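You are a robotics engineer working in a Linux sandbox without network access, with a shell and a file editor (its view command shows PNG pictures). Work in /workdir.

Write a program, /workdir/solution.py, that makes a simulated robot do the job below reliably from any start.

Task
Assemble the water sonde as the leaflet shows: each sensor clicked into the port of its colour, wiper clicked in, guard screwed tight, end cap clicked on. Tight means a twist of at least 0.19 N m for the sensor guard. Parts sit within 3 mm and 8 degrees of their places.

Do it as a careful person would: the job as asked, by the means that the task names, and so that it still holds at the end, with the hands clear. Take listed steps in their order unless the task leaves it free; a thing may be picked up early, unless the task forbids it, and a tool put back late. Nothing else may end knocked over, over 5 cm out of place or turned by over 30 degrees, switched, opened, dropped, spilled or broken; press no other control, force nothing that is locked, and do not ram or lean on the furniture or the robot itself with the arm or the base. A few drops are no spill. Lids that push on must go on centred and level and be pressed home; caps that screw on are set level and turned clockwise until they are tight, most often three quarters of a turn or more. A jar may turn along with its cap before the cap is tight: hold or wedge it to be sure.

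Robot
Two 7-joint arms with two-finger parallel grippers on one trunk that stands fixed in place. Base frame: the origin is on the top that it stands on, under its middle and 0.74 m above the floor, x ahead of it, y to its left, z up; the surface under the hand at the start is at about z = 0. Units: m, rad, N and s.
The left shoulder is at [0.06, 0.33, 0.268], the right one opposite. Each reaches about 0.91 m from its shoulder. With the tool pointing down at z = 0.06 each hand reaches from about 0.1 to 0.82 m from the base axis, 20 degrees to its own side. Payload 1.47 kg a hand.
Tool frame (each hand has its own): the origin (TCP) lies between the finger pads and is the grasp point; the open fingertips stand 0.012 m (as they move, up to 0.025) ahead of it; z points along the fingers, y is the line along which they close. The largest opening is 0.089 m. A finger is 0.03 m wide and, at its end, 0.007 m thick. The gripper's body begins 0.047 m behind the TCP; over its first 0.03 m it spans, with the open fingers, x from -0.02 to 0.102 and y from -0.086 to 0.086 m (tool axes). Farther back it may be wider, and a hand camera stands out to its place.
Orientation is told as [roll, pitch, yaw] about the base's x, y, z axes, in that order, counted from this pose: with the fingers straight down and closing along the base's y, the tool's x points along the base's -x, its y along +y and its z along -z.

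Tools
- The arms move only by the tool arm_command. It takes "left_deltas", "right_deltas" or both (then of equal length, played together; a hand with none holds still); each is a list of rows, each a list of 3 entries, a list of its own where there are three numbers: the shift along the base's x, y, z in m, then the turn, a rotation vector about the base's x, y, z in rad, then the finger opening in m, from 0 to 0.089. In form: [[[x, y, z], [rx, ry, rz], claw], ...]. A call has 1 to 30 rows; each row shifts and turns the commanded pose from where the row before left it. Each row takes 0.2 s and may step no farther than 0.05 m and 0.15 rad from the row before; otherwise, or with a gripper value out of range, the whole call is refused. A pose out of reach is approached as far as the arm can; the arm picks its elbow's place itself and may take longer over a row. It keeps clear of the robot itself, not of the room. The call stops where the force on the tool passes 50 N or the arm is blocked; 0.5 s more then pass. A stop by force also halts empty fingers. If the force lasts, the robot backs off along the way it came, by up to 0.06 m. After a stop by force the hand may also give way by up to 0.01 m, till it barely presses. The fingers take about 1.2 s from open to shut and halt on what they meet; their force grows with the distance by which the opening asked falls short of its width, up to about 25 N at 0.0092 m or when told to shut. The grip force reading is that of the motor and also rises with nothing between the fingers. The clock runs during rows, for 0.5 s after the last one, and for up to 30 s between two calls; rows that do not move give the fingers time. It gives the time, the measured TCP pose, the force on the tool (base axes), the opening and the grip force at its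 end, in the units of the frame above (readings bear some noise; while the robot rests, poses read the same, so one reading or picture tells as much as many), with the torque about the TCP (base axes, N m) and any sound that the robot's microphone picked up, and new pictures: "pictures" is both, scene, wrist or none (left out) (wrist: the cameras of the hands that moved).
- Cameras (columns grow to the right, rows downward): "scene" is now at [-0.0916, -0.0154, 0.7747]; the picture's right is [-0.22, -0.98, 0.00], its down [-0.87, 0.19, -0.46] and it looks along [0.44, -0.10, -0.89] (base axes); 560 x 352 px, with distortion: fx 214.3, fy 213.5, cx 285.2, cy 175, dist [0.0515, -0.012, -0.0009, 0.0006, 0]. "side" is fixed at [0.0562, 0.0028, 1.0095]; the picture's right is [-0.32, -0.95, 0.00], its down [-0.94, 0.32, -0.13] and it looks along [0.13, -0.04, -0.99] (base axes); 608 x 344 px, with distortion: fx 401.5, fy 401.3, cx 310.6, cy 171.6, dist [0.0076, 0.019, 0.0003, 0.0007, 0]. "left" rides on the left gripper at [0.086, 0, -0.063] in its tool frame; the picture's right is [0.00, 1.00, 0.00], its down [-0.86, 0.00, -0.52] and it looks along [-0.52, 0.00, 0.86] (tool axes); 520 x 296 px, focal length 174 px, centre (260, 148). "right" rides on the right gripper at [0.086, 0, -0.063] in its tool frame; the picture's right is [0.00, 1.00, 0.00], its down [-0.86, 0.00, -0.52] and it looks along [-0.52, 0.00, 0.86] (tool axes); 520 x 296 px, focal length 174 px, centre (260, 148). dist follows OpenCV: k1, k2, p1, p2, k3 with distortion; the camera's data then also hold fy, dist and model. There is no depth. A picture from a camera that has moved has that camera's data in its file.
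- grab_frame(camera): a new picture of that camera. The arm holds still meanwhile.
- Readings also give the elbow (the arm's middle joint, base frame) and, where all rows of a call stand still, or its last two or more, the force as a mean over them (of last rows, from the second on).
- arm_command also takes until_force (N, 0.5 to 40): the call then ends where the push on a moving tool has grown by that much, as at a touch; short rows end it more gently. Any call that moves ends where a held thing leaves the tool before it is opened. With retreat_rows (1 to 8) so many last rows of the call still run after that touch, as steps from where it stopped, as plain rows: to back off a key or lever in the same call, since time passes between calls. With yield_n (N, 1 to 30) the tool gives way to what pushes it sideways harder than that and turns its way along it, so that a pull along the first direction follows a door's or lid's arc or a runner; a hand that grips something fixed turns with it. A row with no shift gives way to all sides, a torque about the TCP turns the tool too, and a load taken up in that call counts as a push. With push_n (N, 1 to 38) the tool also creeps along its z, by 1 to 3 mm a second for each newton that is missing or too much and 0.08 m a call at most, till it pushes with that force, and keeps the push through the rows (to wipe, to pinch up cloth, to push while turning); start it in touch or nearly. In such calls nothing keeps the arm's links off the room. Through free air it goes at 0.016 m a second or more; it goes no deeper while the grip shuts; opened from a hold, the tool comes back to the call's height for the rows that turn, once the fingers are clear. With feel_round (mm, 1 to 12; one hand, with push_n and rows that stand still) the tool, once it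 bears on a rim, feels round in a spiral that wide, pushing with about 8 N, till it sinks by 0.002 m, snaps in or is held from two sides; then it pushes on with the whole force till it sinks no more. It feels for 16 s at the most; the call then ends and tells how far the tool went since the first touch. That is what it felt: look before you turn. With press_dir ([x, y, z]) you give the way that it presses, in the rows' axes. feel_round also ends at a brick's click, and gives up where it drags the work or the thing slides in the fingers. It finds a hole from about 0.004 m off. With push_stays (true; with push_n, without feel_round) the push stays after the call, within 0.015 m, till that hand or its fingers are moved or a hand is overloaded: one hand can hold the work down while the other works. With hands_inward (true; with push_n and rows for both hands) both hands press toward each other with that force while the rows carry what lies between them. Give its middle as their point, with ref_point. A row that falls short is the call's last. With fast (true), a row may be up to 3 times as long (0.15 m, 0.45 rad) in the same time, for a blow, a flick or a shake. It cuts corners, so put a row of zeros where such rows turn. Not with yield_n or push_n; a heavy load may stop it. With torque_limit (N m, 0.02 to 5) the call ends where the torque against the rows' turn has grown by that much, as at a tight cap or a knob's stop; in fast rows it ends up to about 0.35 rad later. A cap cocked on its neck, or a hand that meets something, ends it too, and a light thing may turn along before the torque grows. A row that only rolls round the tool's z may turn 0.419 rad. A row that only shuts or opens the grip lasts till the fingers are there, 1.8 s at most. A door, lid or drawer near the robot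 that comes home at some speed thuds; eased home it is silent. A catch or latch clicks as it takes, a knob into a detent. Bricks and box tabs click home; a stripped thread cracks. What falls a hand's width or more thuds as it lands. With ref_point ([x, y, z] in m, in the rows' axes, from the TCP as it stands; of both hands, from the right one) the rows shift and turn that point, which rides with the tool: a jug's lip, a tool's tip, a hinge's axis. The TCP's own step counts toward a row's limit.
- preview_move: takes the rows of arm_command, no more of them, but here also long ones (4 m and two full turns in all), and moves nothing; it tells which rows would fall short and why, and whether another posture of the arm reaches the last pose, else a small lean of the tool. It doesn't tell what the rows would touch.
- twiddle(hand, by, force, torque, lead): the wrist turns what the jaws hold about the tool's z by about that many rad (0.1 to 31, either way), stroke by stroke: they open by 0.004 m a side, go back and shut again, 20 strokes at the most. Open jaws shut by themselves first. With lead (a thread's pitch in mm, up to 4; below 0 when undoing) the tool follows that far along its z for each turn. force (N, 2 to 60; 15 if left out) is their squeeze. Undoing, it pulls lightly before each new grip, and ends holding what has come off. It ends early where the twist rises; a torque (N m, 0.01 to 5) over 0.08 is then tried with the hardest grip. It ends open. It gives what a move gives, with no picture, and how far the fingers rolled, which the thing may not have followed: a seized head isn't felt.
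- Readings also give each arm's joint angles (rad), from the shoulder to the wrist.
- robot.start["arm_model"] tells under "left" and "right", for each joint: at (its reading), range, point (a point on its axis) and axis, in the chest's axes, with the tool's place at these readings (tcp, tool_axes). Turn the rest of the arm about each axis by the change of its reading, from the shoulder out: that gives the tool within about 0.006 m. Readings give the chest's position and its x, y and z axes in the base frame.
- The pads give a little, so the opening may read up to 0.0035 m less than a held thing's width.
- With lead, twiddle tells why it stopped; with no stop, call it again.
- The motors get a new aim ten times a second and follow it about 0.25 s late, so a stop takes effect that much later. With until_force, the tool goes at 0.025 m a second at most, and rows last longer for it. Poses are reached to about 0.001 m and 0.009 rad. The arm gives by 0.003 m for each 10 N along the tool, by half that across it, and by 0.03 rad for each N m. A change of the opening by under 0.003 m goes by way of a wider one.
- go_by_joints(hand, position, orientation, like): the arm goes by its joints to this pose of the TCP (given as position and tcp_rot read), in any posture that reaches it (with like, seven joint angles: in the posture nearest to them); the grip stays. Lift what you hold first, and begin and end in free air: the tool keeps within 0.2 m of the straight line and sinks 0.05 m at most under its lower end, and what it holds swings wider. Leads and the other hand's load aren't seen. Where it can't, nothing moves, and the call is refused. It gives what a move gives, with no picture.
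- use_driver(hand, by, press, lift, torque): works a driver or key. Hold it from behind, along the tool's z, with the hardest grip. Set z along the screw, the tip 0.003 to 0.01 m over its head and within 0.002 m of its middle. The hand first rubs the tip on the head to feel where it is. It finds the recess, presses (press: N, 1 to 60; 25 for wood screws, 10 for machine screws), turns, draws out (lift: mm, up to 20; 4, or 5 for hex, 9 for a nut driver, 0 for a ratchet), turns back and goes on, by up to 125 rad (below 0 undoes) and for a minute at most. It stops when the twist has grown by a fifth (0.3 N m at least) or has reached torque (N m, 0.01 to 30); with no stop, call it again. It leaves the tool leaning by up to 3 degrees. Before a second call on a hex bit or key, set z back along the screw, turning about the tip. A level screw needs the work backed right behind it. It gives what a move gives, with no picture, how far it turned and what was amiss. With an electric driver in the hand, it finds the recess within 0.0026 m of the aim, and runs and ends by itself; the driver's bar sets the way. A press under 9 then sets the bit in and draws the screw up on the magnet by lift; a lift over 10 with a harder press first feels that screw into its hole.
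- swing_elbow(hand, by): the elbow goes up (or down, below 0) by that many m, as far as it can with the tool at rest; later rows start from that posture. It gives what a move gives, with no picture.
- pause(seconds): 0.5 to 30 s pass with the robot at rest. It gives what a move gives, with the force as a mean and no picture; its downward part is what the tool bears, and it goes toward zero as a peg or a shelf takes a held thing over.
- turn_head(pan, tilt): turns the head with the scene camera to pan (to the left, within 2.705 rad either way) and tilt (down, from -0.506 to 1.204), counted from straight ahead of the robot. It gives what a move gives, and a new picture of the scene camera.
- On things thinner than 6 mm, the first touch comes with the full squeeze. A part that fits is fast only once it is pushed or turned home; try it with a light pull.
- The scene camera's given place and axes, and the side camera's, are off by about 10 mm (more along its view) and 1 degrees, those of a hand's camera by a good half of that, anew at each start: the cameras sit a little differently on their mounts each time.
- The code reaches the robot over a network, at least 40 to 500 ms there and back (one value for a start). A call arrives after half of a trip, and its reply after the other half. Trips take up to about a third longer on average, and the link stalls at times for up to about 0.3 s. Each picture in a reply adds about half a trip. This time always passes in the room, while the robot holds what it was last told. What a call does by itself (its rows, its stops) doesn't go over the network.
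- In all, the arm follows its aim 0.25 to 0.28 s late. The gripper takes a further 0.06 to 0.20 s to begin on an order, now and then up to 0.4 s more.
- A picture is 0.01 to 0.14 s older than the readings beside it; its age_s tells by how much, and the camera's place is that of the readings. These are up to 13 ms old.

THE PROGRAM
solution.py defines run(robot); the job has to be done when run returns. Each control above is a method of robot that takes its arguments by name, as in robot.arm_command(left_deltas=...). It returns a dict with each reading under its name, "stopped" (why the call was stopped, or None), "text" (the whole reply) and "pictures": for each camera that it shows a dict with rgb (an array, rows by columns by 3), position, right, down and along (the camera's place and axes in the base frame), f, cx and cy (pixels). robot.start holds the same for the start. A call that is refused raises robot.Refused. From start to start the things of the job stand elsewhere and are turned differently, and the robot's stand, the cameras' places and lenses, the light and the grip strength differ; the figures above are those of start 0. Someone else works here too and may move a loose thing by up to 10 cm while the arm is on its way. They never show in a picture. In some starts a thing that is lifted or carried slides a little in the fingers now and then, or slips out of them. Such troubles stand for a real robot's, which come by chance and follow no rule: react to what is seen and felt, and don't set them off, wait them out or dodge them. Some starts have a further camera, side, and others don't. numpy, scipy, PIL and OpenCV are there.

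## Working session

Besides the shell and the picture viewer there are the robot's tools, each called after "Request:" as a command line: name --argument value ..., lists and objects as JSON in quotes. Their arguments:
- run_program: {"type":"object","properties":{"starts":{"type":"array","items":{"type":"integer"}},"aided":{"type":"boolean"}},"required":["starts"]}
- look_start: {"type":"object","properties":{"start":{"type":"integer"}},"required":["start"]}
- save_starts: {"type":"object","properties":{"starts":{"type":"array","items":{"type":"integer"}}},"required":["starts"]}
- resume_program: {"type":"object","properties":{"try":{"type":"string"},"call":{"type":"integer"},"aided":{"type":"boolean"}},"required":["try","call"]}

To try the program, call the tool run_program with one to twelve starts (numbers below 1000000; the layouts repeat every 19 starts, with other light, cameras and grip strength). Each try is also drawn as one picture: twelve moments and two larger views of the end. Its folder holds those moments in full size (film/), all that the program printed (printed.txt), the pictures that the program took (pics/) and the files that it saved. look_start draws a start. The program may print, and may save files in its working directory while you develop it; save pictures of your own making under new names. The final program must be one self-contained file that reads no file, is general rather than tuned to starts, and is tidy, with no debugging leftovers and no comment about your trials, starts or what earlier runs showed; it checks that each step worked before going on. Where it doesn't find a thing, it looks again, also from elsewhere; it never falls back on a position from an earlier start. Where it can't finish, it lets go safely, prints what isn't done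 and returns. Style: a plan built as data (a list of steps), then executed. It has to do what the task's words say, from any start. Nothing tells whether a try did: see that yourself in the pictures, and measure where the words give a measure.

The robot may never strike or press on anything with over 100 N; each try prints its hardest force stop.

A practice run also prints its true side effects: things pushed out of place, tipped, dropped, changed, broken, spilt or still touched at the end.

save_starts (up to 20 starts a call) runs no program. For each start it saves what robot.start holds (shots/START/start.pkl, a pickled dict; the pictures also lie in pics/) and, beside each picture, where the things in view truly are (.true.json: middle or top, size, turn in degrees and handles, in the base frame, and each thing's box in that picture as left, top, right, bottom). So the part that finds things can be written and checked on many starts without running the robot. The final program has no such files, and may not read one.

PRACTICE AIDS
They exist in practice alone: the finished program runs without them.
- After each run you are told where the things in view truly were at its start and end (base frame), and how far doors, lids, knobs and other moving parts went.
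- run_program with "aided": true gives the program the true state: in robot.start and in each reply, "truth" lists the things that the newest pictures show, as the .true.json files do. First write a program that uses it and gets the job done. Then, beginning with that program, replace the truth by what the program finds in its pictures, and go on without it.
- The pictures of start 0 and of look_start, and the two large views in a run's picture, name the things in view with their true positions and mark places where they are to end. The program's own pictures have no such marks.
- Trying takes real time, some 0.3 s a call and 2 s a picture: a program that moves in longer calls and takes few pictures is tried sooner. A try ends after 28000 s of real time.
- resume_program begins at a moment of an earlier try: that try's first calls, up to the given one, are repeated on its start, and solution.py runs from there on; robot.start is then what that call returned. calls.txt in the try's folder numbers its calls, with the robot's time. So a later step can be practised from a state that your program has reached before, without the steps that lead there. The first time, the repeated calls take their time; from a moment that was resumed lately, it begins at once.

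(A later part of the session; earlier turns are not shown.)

View /workdir/view/scenes0.png

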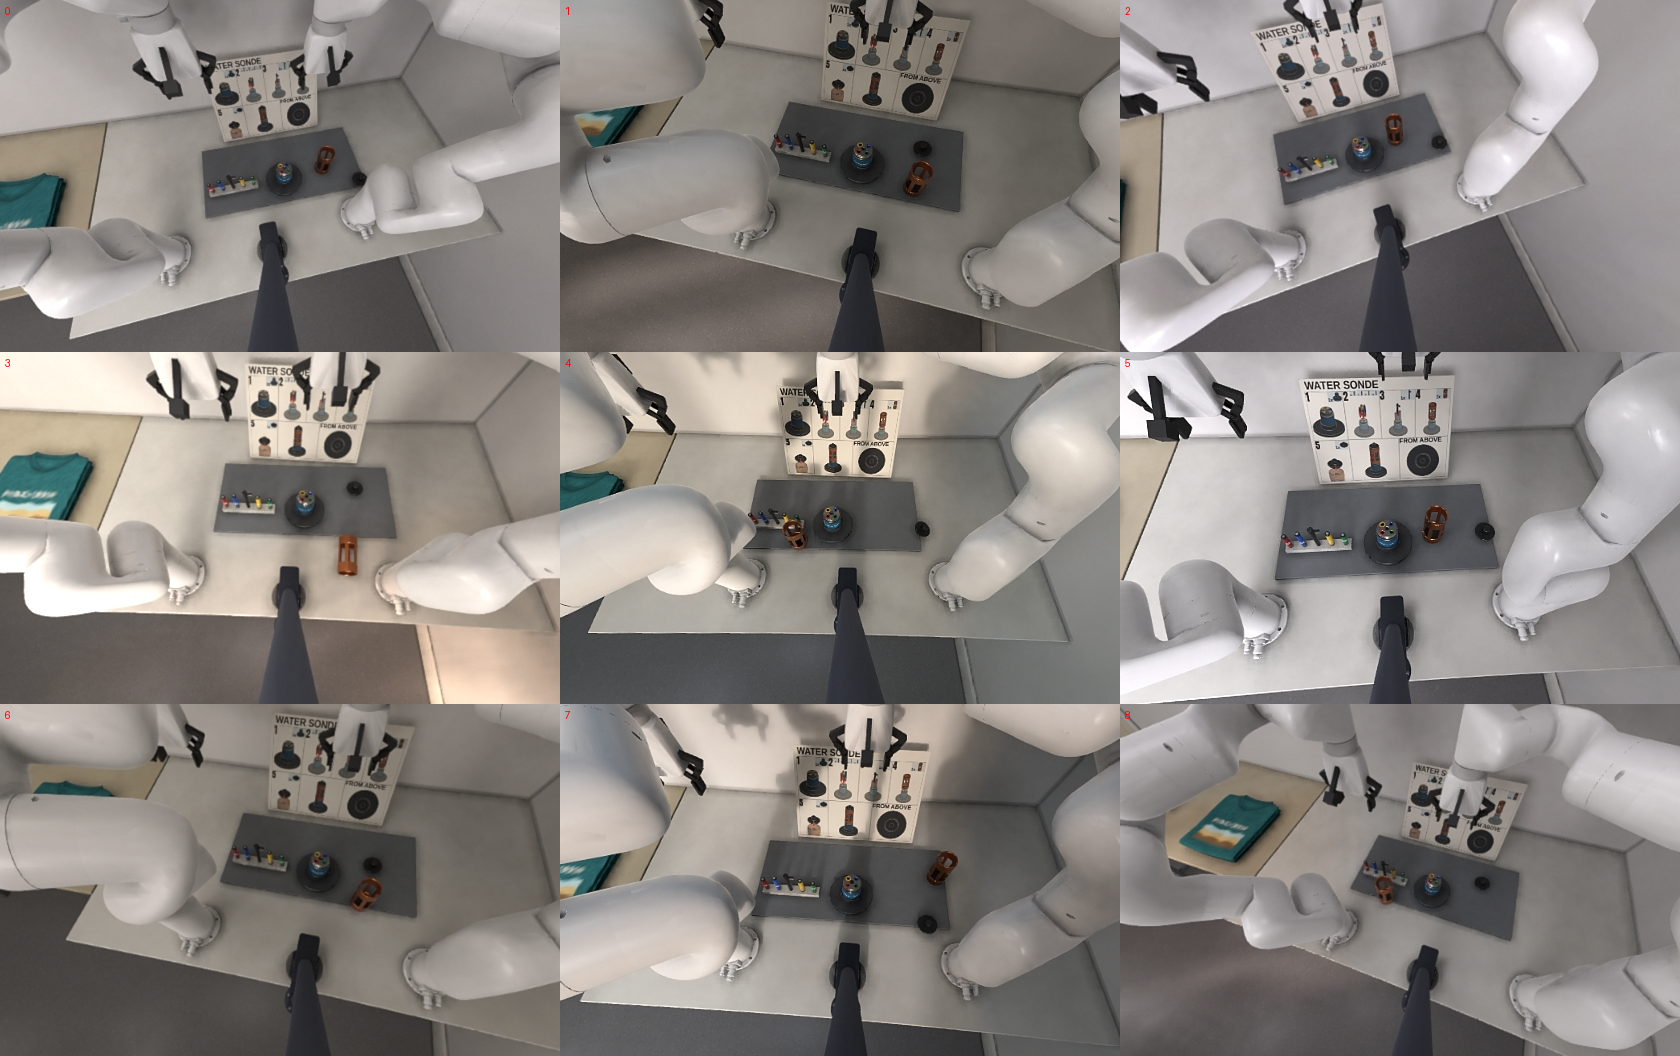

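View /workdir/view/scenes1.png

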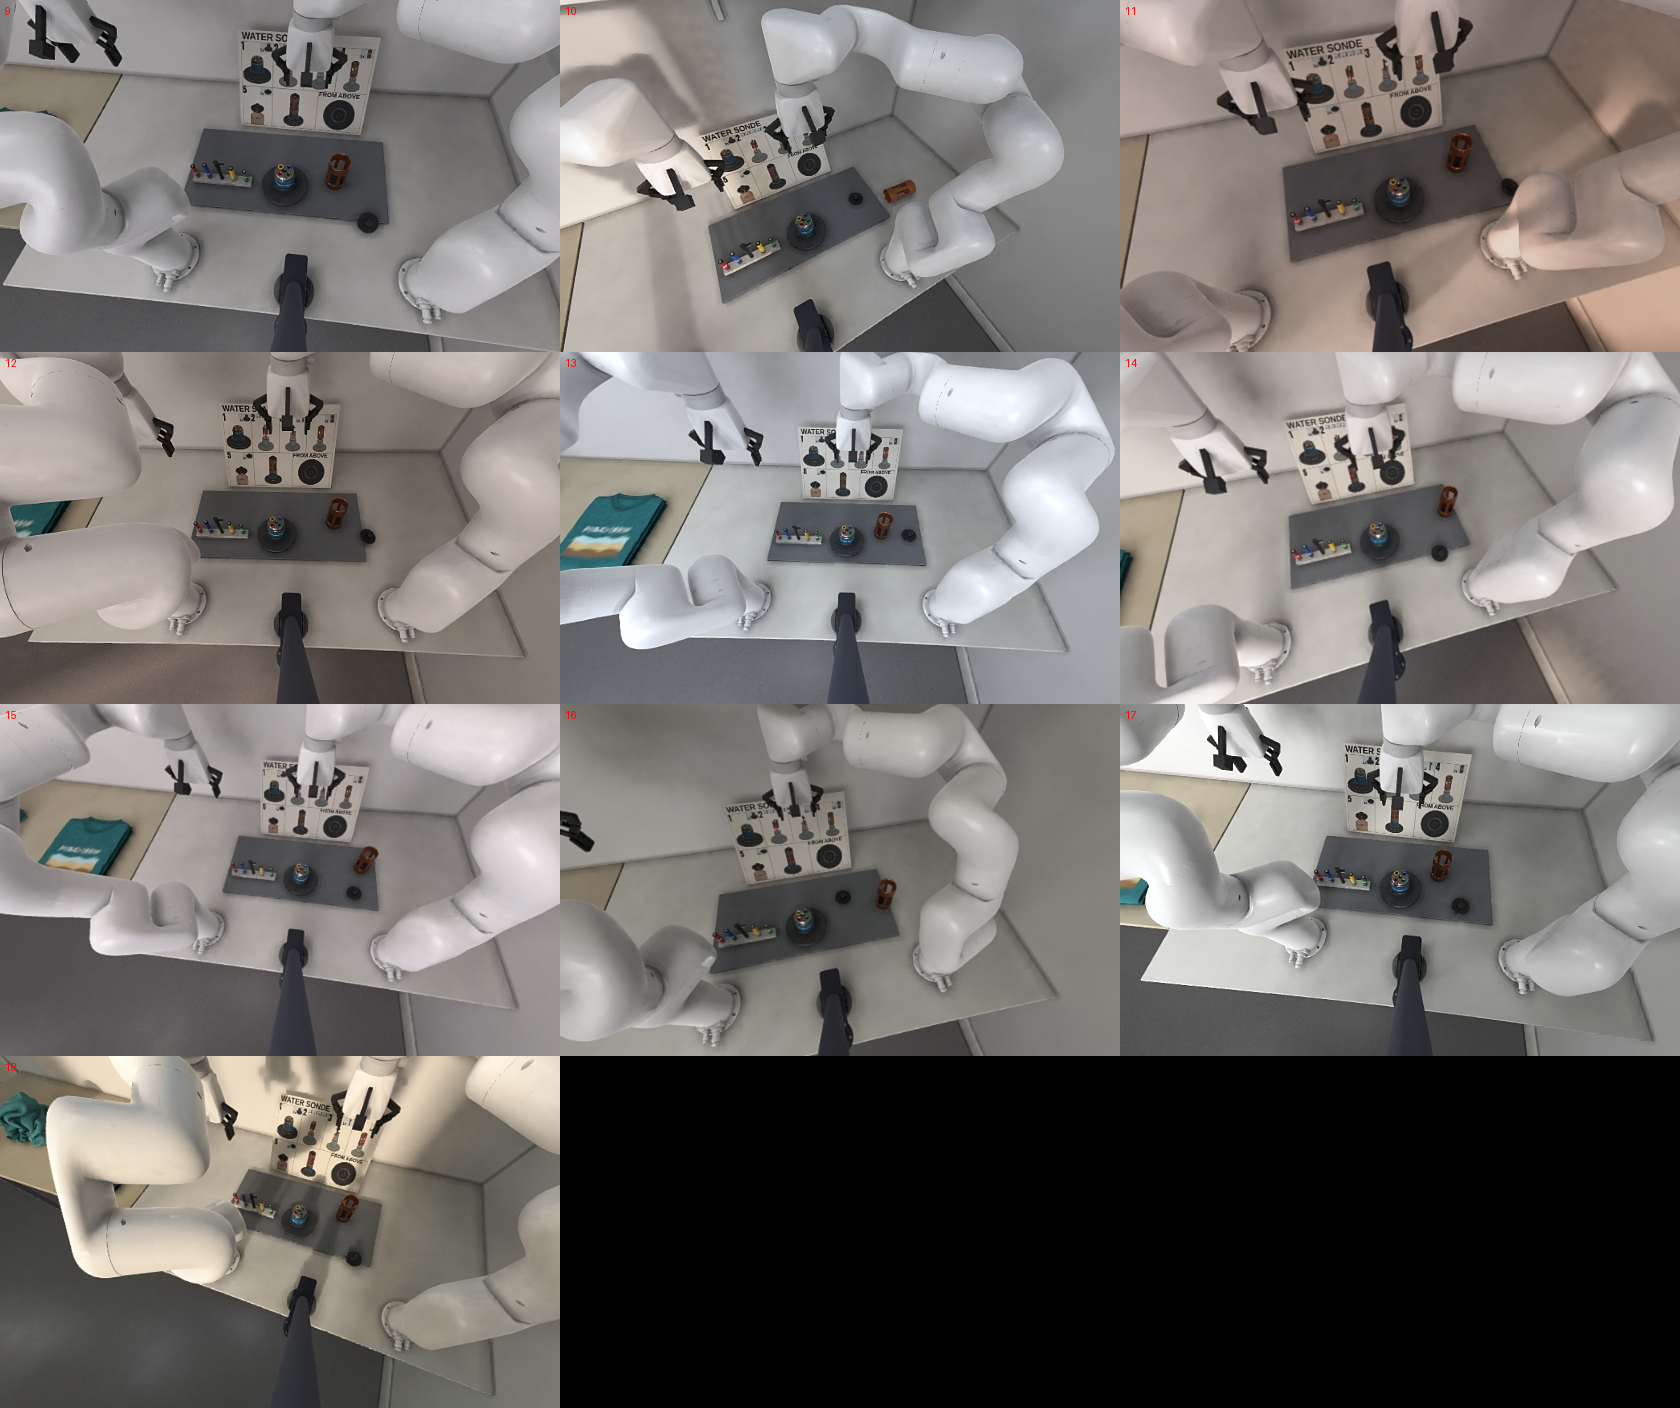

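```bash
cd /workdir; mkdir -p dev; cat > dev/base.py <<'EOF'
import math, pickle, time
import numpy as np
import cv2
from PIL import Image
from scipy.spatial.transform import Rotation as Rot

DOWN = np.diag([-1.0, 1.0, -1.0])
def rpy(r, p, y):
    return Rot.from_euler('xyz', [r, p, y]).as_matrix() @ DOWN
class Bot:
    def __init__(s, robot):
        s.r = robot; s.last = robot.start; s.n = 0
        s.claw = {h: min(0.089, robot.start[h + '_opening']) for h in ('left', 'right')}
        s.shots = {}
    def pos(s, h): return np.array(s.last[h + '_position'], float)
    def rot(s, h): return rpy(*s.last[h + '_tcp_rot'])
    def show(s, h, tag=''):
        l = s.last
        print(tag, h, 't', l.get('t'), 'p', l[h + '_position'], 'r', l[h + '_tcp_rot'], 'F', l[h + '_force'], 'M', l[h + '_moment'], 'o', l[h + '_opening'], l[h + '_grip_force'], 'q', l[h+'_joint angles'], 'stop', l['stopped'],
              {k: v for k, v in l.items() if not k.startswith(('left_', 'right_', 'chest', 'head')) and k not in ('t', 'text', 'stopped', 'pictures', 'truth', 'arm_model')})
    def rows(s, h, rows, **kw):
        s.last = s.r.arm_command(**{h + '_deltas': rows}, **kw)
        s.claw[h] = rows[-1][2]
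        return s.last
    def move(s, h, p=None, R=None, claw=None, step=0.04, **kw):
        p0, R0 = s.pos(h), s.rot(h)
        d = np.zeros(3) if p is None else np.asarray(p, float) - p0
        w = np.zeros(3) if R is None else Rot.from_matrix(R @ R0.T).as_rotvec()
        c = s.claw[h] if claw is None else claw
        n = max(1, math.ceil(np.linalg.norm(d) / step), math.ceil(np.linalg.norm(w) / 0.14))
        rows = [[(d / n).tolist(), (w / n).tolist(), c]] * n
        for i in range(0, n, 30):
            s.rows(h, rows[i:i + 30], **kw)
            if s.last['stopped']: break
        s.show(h, 'move')
        return s.last
    def by(s, h, d=(0,0,0), w=(0,0,0), n=1, claw=None, still=0, **kw):
        c = s.claw[h] if claw is None else claw
        s.rows(h, [[(np.array(d, float) / n).tolist(), (np.array(w, float) / n).tolist(), c]] * n + [[[0,0,0],[0,0,0],c]]*still, **kw)
        s.show(h, 'by')
        return s.last
    def shot(s, cam, name):
        r = s.r.grab_frame(camera=cam)
        p = dict(r['pictures'][cam])
        p['truth'] = r.get('truth')
        p['state'] = {k: v for k, v in s.last.items() if k.startswith(('left_', 'right_'))}
        pickle.dump(p, open(f'{name}.pkl', 'wb'))
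        return p
EOF
cat dev/base.py > solution.py; cat >> solution.py <<'EOF'

def run(robot):
    import os
    print(os.getcwd(), os.listdir('.'), [a for a in dir(robot) if not a.startswith('_')])
    b = Bot(robot)
    T = {t['name']: t for t in robot.start['truth']} if isinstance(robot.start['truth'], list) else robot.start['truth']
    print(T)
    body = np.array([0.252, 0.005, 0.108])
    b.move('left', [0.30, 0.30, 0.35], rpy(0,0,0))
    print(b.last['text'])
    b.move('right', [0.50, -0.09, 0.28], rpy(0,0,0)); b.shot('right', 'leaf1')
    b.move('right', [0.47, -0.10, 0.20], rpy(0,-0.3,0)); b.shot('right', 'leaf2')
    b.move('right', [0.47, 0.0, 0.20], rpy(0,-0.3,0)); b.shot('right', 'leaf3')
    b.move('right', [0.47, 0.10, 0.20], rpy(0,-0.3,0)); b.shot('right', 'leaf4')
    b.move('right', [0.47, 0.10, 0.12], rpy(0,-0.3,0)); b.shot('right', 'leaf5')
    b.move('right', [0.47, 0.0, 0.12], rpy(0,-0.3,0)); b.shot('right', 'leaf6')
    b.move('right', [0.40, 0.0, 0.22], rpy(0,0,0))
    b.move('right', [0.30, 0.005, 0.20], rpy(0,0,0)); b.shot('right', 'body1')
    b.move('right', [0.30, 0.005, 0.13], rpy(0,0,0)); b.shot('right', 'body2')
    b.move('right', [0.252, 0.005, 0.14], rpy(0,0,0)); b.shot('right', 'body3')
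    b.move('right', [0.30, 0.005, 0.20], rpy(0,0,0))
    b.move('right', [0.30, -0.127, 0.17], rpy(0,0,0)); b.shot('right', 'guard1')
    b.move('right', [0.24, -0.127, 0.16], rpy(0,0,0)); b.shot('right', 'guard2')
    b.move('right', [0.30, -0.283, 0.17], rpy(0,0,0))
    b.move('right', [0.28, -0.283, 0.07], rpy(0,0,0)); b.shot('right', 'cap1')
    b.move('right', [0.30, -0.283, 0.3], rpy(0,0,0))
    b.move('left', [0.30, 0.20, 0.16], rpy(0,0,0)); b.shot('left', 'rack1')
    b.move('left', [0.252, 0.20, 0.145], rpy(0,0,0)); b.shot('left', 'rack2')
    b.move('left', [0.252, 0.20, 0.145], rpy(0,-0.5,0)); b.shot('left', 'rack3')
    b.move('left', [0.252, 0.005, 0.145], rpy(0,-0.5,0)); b.shot('left', 'body4')
    r = robot.grab_frame(camera='scene'); print(r['text'], list(r))
EOF
```

```text
(no output)
```

Request:
run_program --starts '[5]' --aided true

```text
start 5: the program ran to its end; ended at 36 s after 38 calls; force stops 0; side effects: none; picture: runs/002_start5/film.png
truly, at the start (base frame, m): oxygen sensor middle [0.252, 0.238, 0.058], turned -90.0 degrees; turbidity sensor middle [0.252, 0.162, 0.055], turned -90.0 degrees; acidity sensor middle [0.252, 0.276, 0.052], turned -90.0 degrees; salinity sensor middle [0.252, 0.124, 0.049], turned -90.0 degrees; wiper middle [0.252, 0.193, 0.068], turned -90.0 degrees; sensor guard middle [0.274, -0.127, 0.069], turned 149.0 degrees; end cap middle [0.272, -0.283, 0.024], turned 33.0 degrees; sonde leaflet middle [0.577, 0.01, 0.133], turned -89.0 degrees; sonde body middle [0.252, 0.005, 0.059], turned -90.0 degrees; sonde kit board middle [0.307, 0.005, 0.013], turned -90.0 degrees
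truly, at the end (base frame, m): oxygen sensor middle [0.252, 0.238, 0.058], turned -90.0 degrees; turbidity sensor middle [0.252, 0.162, 0.055], turned -90.0 degrees; acidity sensor middle [0.252, 0.276, 0.052], turned -90.0 degrees; salinity sensor middle [0.252, 0.124, 0.049], turned -90.0 degrees; wiper middle [0.252, 0.193, 0.068], turned -90.0 degrees; sensor guard middle [0.274, -0.127, 0.069], turned 149.0 degrees; end cap middle [0.272, -0.283, 0.024], turned 33.0 degrees; sonde body middle [0.252, 0.005, 0.059], turned -90.0 degrees; sonde kit board middle [0.307, 0.005, 0.013], turned -90.0 degrees; sonde leaflet middle [0.577, 0.01, 0.133], turned -89.0 degrees
4] o 0.0888 0.0 q [0.133, -0.216, 0.782, 2.286, 0.178, 1.018, -2.335] stop None {"right joints allow a turn about the tool's z of": [5.76, -0.698]}
move right t 19.9 p [0.2999, -0.1281, 0.1686] r [0.004, -0.002, 0.0] F [0.0, -0.4, -1.2] M [-0.01, 0.04, 0.01] o 0.0888 0.1 q [0.154, -0.541, 0.525, 2.658, 0.318, 0.984, -2.707] stop None {"right joints allow a turn about the tool's z of": [5.236, -1.571]}
move right t 21.2 p [0.2404, -0.1275, 0.1596] r [0.0, -0.003, -0.002] F [-0.3, -0.1, 0.2] M [-0.01, -0.04, 0.0] o 0.0888 0.1 q [0.298, -0.731, 0.541, 2.789, 0.407, 1.044, -2.635] stop None {"right joints allow a turn about the tool's z of": [5.236, -1.745]}
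move right t 23.2 p [0.2994, -0.2821, 0.171] r [0.002, 0.005, 0.002] F [0.3, -0.2, -0.9] M [0.02, 0.03, 0.01] o 0.0888 0.1 q [0.22, -0.78, -0.026, 2.848, -0.017, 1.079, -2.934] stop None {"right joints allow a turn about the tool's z of": [5.061, -1.222]}
move right t 24.8 p [0.2795, -0.284, 0.07] r [-0.004, 0.005, 0.002] F [-0.8, 0.0, 0.3] M [0.0, -0.01, -0.01] o 0.0888 0.1 q [0.278, -0.602, -0.096, 3.079, -0.093, 0.67, -2.875] stop None {"right joints allow a turn about the tool's z of": [3.491, -0.873]}
move right t 27.1 p [0.3004, -0.2817, 0.2998] r [0.003, -0.007, 0.0] F [-0.4, -0.6, 0.4] M [0.05, -0.04, -0.01] o 0.0888 0.0 q [0.367, -0.84, -0.113, 2.505, -0.084, 1.466, -2.843] stop None {"right joints allow a turn about the tool's z of": [6.283, -1.92]}
move left t 29.0 p [0.2997, 0.2001, 0.1609] r [0.003, 0.002, 0.0] F [0.1, -0.7, 0.3] M [0.0, 0.01, 0.02] o 0.0886 0.1 q [1.154, -0.766, -0.637, 2.77, -0.487, 1.086, -2.232] stop None {"left joints allow a turn about the tool's z of": [1.396, -6.283]}
move left t 30.3 p [0.2519, 0.2002, 0.1448] r [0.0, -0.004, 0.0] F [-0.6, 0.5, 0.2] M [0.0, 0.0, 0.01] o 0.0886 0.1 q [1.114, -0.915, -0.541, 2.92, -0.476, 1.107, -2.152] stop None {"left joints allow a turn about the tool's z of": [1.571, -6.283]}
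move left t 32.2 p [0.2524, 0.1992, 0.1447] r [-0.016, -0.496, 0.005] F [-0.4, 0.2, 0.2] M [-0.01, 0.0, 0.03] o 0.0886 0.0 q [1.573, -1.569, -0.689, 3.166, -1.185, 1.55, -1.541] stop None {"left joints allow a turn about the tool's z of": [1.571, -4.538]}
move left t 35.0 p [0.2511, 0.0066, 0.1446] r [0.01, -0.499, -0.005] F [0.0, 0.2, 0.6] M [0.0, 0.01, -0.03] o 0.0886 0.2 q [2.389, -0.559, -1.066, 2.592, -1.154, 1.129, -1.073] stop None {"left joints allow a turn about the tool's z of": [2.094, -4.189]}
taken ['stopped', 'text', 'taken', 'truth', 'pictures']
```

```bash
cd /workdir; ls -R runs | head -80; head -c 7000 runs/002_start5/printed.txt; head runs/002_start5/calls.txt
```

```text
runs:
002_start5

runs/002_start5:
body1.pkl
body2.pkl
body3.pkl
body4.pkl
calls.txt
cap1.pkl
film
film.png
guard1.pkl
guard2.pkl
leaf1.pkl
leaf2.pkl
leaf3.pkl
leaf4.pkl
leaf5.pkl
leaf6.pkl
pics
printed.txt
rack1.pkl
rack2.pkl
rack3.pkl
solution.py

runs/002_start5/film:
00_0s.png
01_6s.png
02_6s.png
03_11s.png
04_17s.png
05_23s.png
06_23s.png
07_29s.png
08_35s.png
09_36s.png
10_36s.png
11_36s.png

runs/002_start5/pics:
000_left.json
000_left.png
000_right.json
000_right.png
000_scene.json
000_scene.png
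000_side.json
000_side.png
003_right.json
003_right.png
005_right.json
005_right.png
008_right.json
008_right.png
010_right.json
010_right.png
012_right.json
012_right.png
014_right.json
014_right.png
018_right.json
018_right.png
020_right.json
020_right.png
023_right.json
023_right.png
026_right.json
026_right.png
028_right.json
028_right.png
032_right.json
032_right.png
036_left.json
036_left.png
038_left.json
038_left.png
040_left.json
040_left.png
/workdir/runs/002_start5 ['.link', 'solution.py', 'printed.txt', 'pics'] ['Refused', 'start']
{'oxygen sensor': {'name': 'oxygen sensor', 'centre': [0.252, 0.238, 0.058], 'size': [0.014, 0.014, 0.085], 'yaw': -90.0, 'tilt': 0, 'foot_top_z': [0.015, 0.1]}, 'turbidity sensor': {'name': 'turbidity sensor', 'centre': [0.252, 0.162, 0.055], 'size': [0.014, 0.014, 0.079], 'yaw': -90.0, 'tilt': 0, 'foot_top_z': [0.015, 0.094]}, 'acidity sensor': {'name': 'acidity sensor', 'centre': [0.252, 0.276, 0.052], 'size': [0.014, 0.014, 0.073], 'yaw': -90.0, 'tilt': 0, 'foot_top_z': [0.015, 0.088]}, 'salinity sensor': {'name': 'salinity sensor', 'centre': [0.252, 0.124, 0.049], 'size': [0.014, 0.014, 0.067], 'yaw': -90.0, 'tilt': 0, 'foot_top_z': [0.015, 0.082]}, 'wiper': {'name': 'wiper', 'centre': [0.252, 0.193, 0.068], 'size': [0.03, 0.015, 0.106], 'yaw': -90.0, 'tilt': 0, 'foot_top_z': [0.015, 0.121]}, 'sensor guard': {'name': 'sensor guard', 'centre': [0.274, -0.127, 0.069], 'size': [0.059, 0.059, 0.118], 'yaw': 149.0, 'tilt': 0, 'foot_top_z': [0.01, 0.128]}, 'end cap': {'name': 'end cap', 'centre': [0.272, -0.283, 0.024], 'size': [0.059, 0.059, 0.028], 'yaw': 33.0, 'tilt': 0, 'foot_top_z': [0.01, 0.039]}, 'sonde leaflet': {'name': 'sonde leaflet', 'centre': [0.577, 0.01, 0.133], 'size': [0.42, 0.193, 0.265], 'yaw': -89.0, 'tilt': 0, 'foot_top_z':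 [0.0, 0.265]}, 'sonde body': {'name': 'sonde body', 'centre': [0.252, 0.005, 0.059], 'size': [0.14, 0.14, 0.098], 'yaw': -90.0, 'tilt': 0, 'foot_top_z': [0.01, 0.108]}, 'sonde kit board': {'name': 'sonde kit board', 'centre': [0.307, 0.005, 0.013], 'size': [0.62, 0.29, 0.026], 'yaw': -90.0, 'tilt': 0, 'foot_top_z': [0.0, 0.026]}}
move left t 1.1 p [0.2999, 0.3004, 0.3492] r [0.002, -0.003, 0.0] F [-0.2, -1.0, 0.5] M [0.0, 0.01, -0.04] o 0.0886 0.1 q [1.052, -0.997, -0.485, 2.32, -0.412, 1.744, -2.443] stop None {"left joints allow a turn about the tool's z of": [1.92, -6.283]}
t: 1.1
left_position: [0.2999, 0.3004, 0.3492]
left_tcp_rot: [0.002, -0.003, 0.0]
left_force: [-0.2, -1.0, 0.5]
left_moment: [0.0, 0.01, -0.04]
left_opening: 0.0886
left_grip_force: 0.1
left_joint angles: [1.052, -0.997, -0.485, 2.32, -0.412, 1.744, -2.443]
left_elbow: [-0.0296, 0.533, 0.4645]
right_position: [0.5149, -0.0522, 0.36]
right_tcp_rot: [0.0, 0.0, 0.0]
right_force: [-0.3, 0.4, -0.3]
right_moment: [0.01, -0.01, 0.0]
right_opening: 0.0888
right_grip_force: 0.0
right_joint angles: [0.106, 0.234, 0.529, 1.405, -0.117, 1.534, -2.515]
right_elbow: [0.1659, -0.2926, 0.5441]
left joints allow a turn about the tool's z of: [1.92, -6.283]
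chest position: [-0.0002, 0.0001, 0.268]
chest axes: [[1.0, 0.0, 0.0], [0.0, 1.0, 0.0], [0.0, 0.0, 1.0]]
head pan, tilt: [-0.066, 1.091]
move right t 2.4 p [0.4994, -0.0903, 0.2807] r [0.002, 0.0, 0.0] F [-0.3, 0.3, 0.3] M [0.02, 0.0, 0.01] o 0.0888 0.1 q [0.023, 0.084, 0.497, 1.801, -0.042, 1.265, -2.611] stop None {"right joints allow a turn about the tool's z of": [5.585, -0.349]}
move right t 4.0 p [0.4704, -0.0995, 0.2] r [0.0, -0.302, -0.005] F [0.0, -0.1, 0.2] M [-0.01, 0.03, 0.02] o 0.0888 0.0 q [0.037, -0.143, 0.518, 2.349, -0.145, 0.665, -2.475] stop None {"right joints allow a turn about the tool's z of": [6.283, -0.524]}
move right t 5.6 p [0.4699, 0.0007, 0.1992] r [0.0, -0.3, 0.002] F [-0.3, 0.4, 0.1] M [0.0, -0.05, 0.04] o 0.0888 0.1 q [0.122, 0.094, 0.632, 2.107, -0.374, 0.77, -2.152] stop None {"right joints allow a turn about the tool's z of": [5.236, -0.873]}
move right t 7.4 p [0.4708, 0.0999, 0.2] r [-0.004, -0.296, 0.003] F [-0.8, -0.2, 0.3] M [0.01, 0.01, 0.0] o 0.0888 0.0 q [0.326, 0.375, 0.637, 1.773, -0.569, 0.951, -1.925] stop None {"right joints allow a turn about the tool's z of": [5.236, -1.222]}
move right t 8.9 p [0.4691, 0.0997, 0.1212] r [0.003, -0.305, 0.0] F [0.2, -0.2, 0.3] M [-0.01, -0.01, -0.01] o 0.0888 0.0 q [0.367, 0.476, 0.569, 1.862, -0.705, 0.784, -1.794] stop None {"right joints allow a turn about the tool's z of": [5.934, -1.396]}
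move right t 10.5 p [0.47, 0.0001, 0.1195] r [0.004, -0.299, 0.002] F [-0.2, 0.3, -0.3] M [0.03, -0.01, 0.01] o 0.0888 0.0 q [0.143, 0.251, 0.593, 2.176, -0.604, 0.604, -1.96] stop None {"right joints allow a turn about the tool's z of": [5.236, -1.396]}
move right t 12.4 p [0.4001, -0.0, 0.219] r [-0.005, 0.002, 0.0] F [-0.3, 1.1, -0.9] M [0.03, 0.02, 0.02] o 0.0888 0.0 q [0.047, 0.037, 0.731, 2.035, -0.03, 1.084, -2.347] stop None {"right joints allow a turn about the tool's z of": [5.411, -0.698]}
move right t 13.8 p [0.2994, 0.0041, 0.2007] r [0.004, 0.0, -0.002] F [0.4, 0.5, 0.1] M [0.01, -0.03, -0.01] o 0.0888 0.1 q [0.148, -0.23, 0.761, 2.299, 0.188, 1.018, -2.342] stop None {"right joints allow a turn about the tool's z of": [5.585, -0.698]}
move right t 15.3 p [0.3007, 0.0046, 0.1295] r [-0.004, 0.002, 0.0] F [-0.8, 0.2, 0.5] M [0.0, -0.02, -0.01] o 0.0888 0.0 q [0.134, -0.065, 0.812, 2.396, 0.065, 0.794, -2.243] stop None {"right joints allow a turn about the tool's z of": [5.934, -0.698]}
move right t 16.8 p [0.2506, 0.0043, 0.1408] r [-0.002, -0.003, -0.001] F [-0.1, -0.5, -0.1] M [-0.01, 0.02, 0.03] o 0.0888 0.0 q [0.178, -0.239, 0.867, 2.475, 0.241, 0.838, -2.272] stop None {"right joints allow a turn about the tool's z of": [5.236, -0.873]}
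move right t 18.4 p [0.3008, 0.0072, 0.2003] r [0.0, 0.0, 0.0] F [0.7, -0.6, 0.2] M [0.03, -0.01, 0.04] o 0.0888 0.0 q [0.133, -0.216, 0.782, 2.286, 0.178, 1.018, -2.335] stop None {"right joints allow a turn about the tool's z of": [5.76, -0.698]}
move right t 19.9 p [0.2999, -0.1281, 0.1686] r [0.004, -0.002, 0.0] F [0.0, -0.4, -1.2] M [-0.01, 0.04, 0.01] o 0.0888 0.1 q [0.154, -0.541, 0.525, 2.658, 0.318, 0.984, -2.707] stop None {"right joints allow a turn about the tool's z of": [5.236, -1.571]}
move right t 21.2 p [0.2404, -0.1275, 0.1596] r [0.0, -0.003, -0.002] F [-0.3, -0.1, 0.2] M [-0.01, -0.04, 0.0] o 0.0888 0.1 q [0.298, -0.731, 0.541, 2.789, 0.407, 1.044, -2.635] stop None {"right joints allow a turn about the tool's z of": [5.236, -1.745]}
move right t 23.2 p [0.2994, -0.2821, 0.171] r [0.002, 0.005, 0.002] F [0.3, -0.2, -0.9] M [0.02, 0.03, 0.01] o 0.0888 0.1 q [0.22, -0.78, -0.026, 2.848, -0.017, 1.079, -2.934] stop None {"right joints allow a turn about the tool's z of": [5.061, -1.222]}
move right t 24.8 p [0.2795, -0.284, 0.07] r [-0.004, 0.005, 0.002] F [-0.8, 0.0, 0.3] M [0.0, -0.01, -0.01] o 0.0888 0.1 q [0.278, -0.602, -0.096, 3.079, -0.093, 0.67, -2.875] stop None {"right joints allow a turn about the tool's z of": [3.491, -0.873]}
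move right t 27.1 p [0.3004, -0.2817, 0.2998] r [0.003, -0.007, 0.0] F [-0.4, -0.6, 0.4] M [0.05, -0.04, -0.01] o 0.0888 0.0 q [0.367, -0.84, -0.113, 2.505, -0.084, 1.466, -2.843] stop None {"right joints allow a turn about the tool's z of": [6.283, -1.92]}
move left t 29.0 p [0.2997, 0.2001, 0.1609] r [0.003, 0.002, 0.0] F [0.1, -0.7, 0.3] M [0.0, 0.01, 0.02] o 0.0886 0.1 q [1.154, -0.766, -0.637, 2.77, -0.487, 1.086, -2.232] stop None {"left joints all1 1.1 s arm_command
2 2.4 s arm_command
3 2.6 s grab_frame
4 4.0 s arm_command
5 4.2 s grab_frame
6 5.6 s arm_command
7 5.7 s grab_frame
8 7.4 s arm_command
9 7.6 s grab_frame
10 8.9 s arm_command
```

View /workdir/runs/002_start5/film.png

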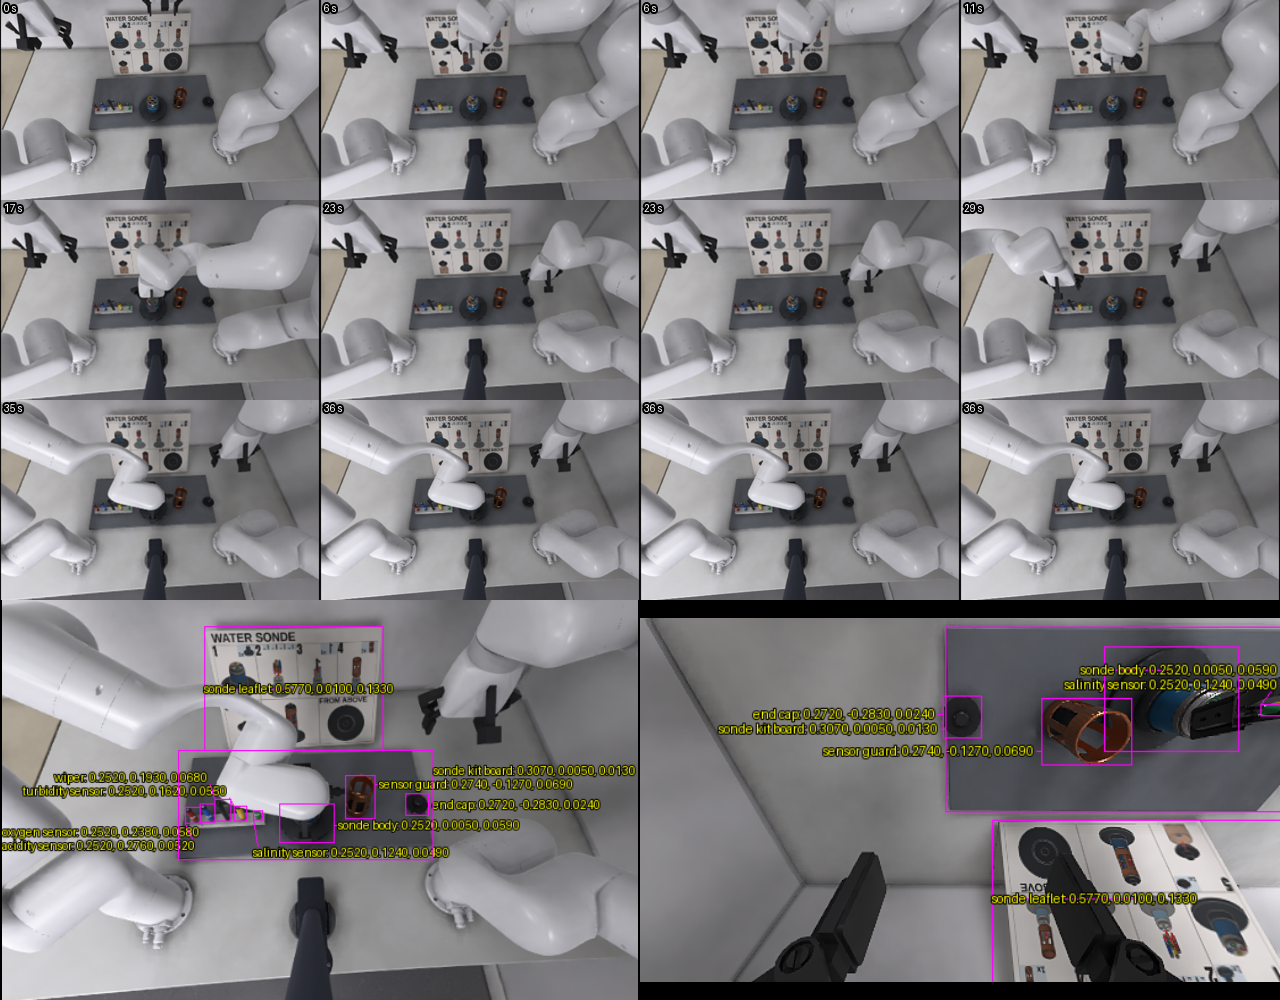

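```bash
cd /workdir; cat > dev/mont.py <<'EOF'
import sys,pickle,numpy as np
from PIL import Image, ImageDraw
# usage: mont.py out cols scale rot files...
out,cols,scale,rot=sys.argv[1],int(sys.argv[2]),float(sys.argv[3]),int(sys.argv[4])
ims=[]
for f in sys.argv[5:]:
    a=pickle.load(open(f,'rb'))['rgb'] if f.endswith('.pkl') else np.array(Image.open(f).convert('RGB'))
    im=Image.fromarray(a)
    if rot: im=im.rotate(180)
    im=im.resize((int(im.width*scale),int(im.height*scale)),Image.LANCZOS)
    ImageDraw.Draw(im).text((4,4),'/'.join(f.split('/')[-2:]),fill=(255,0,0))
    ims.append(im)
w=max(i.width for i in ims);h=max(i.height for i in ims)
W=Image.new('RGB',(w*cols,h*((len(ims)+cols-1)//cols)))
for j,im in enumerate(ims): W.paste(im,(w*(j%cols),h*(j//cols)))
W.save(out)
EOF
R=runs/002_start5; python3 dev/mont.py view/a.png 2 1.8 1 $R/leaf{1,2,3,4,5,6}.pkl;  python3 dev/mont.py view/b.png 2 1.8 1 $R/body{1,2,3,4}.pkl $R/guard{1,2}.pkl; python3 dev/mont.py view/c.png 2 1.8 1 $R/rack{1,2,3}.pkl $R/cap1.pkl
```

```text
(no output)
```

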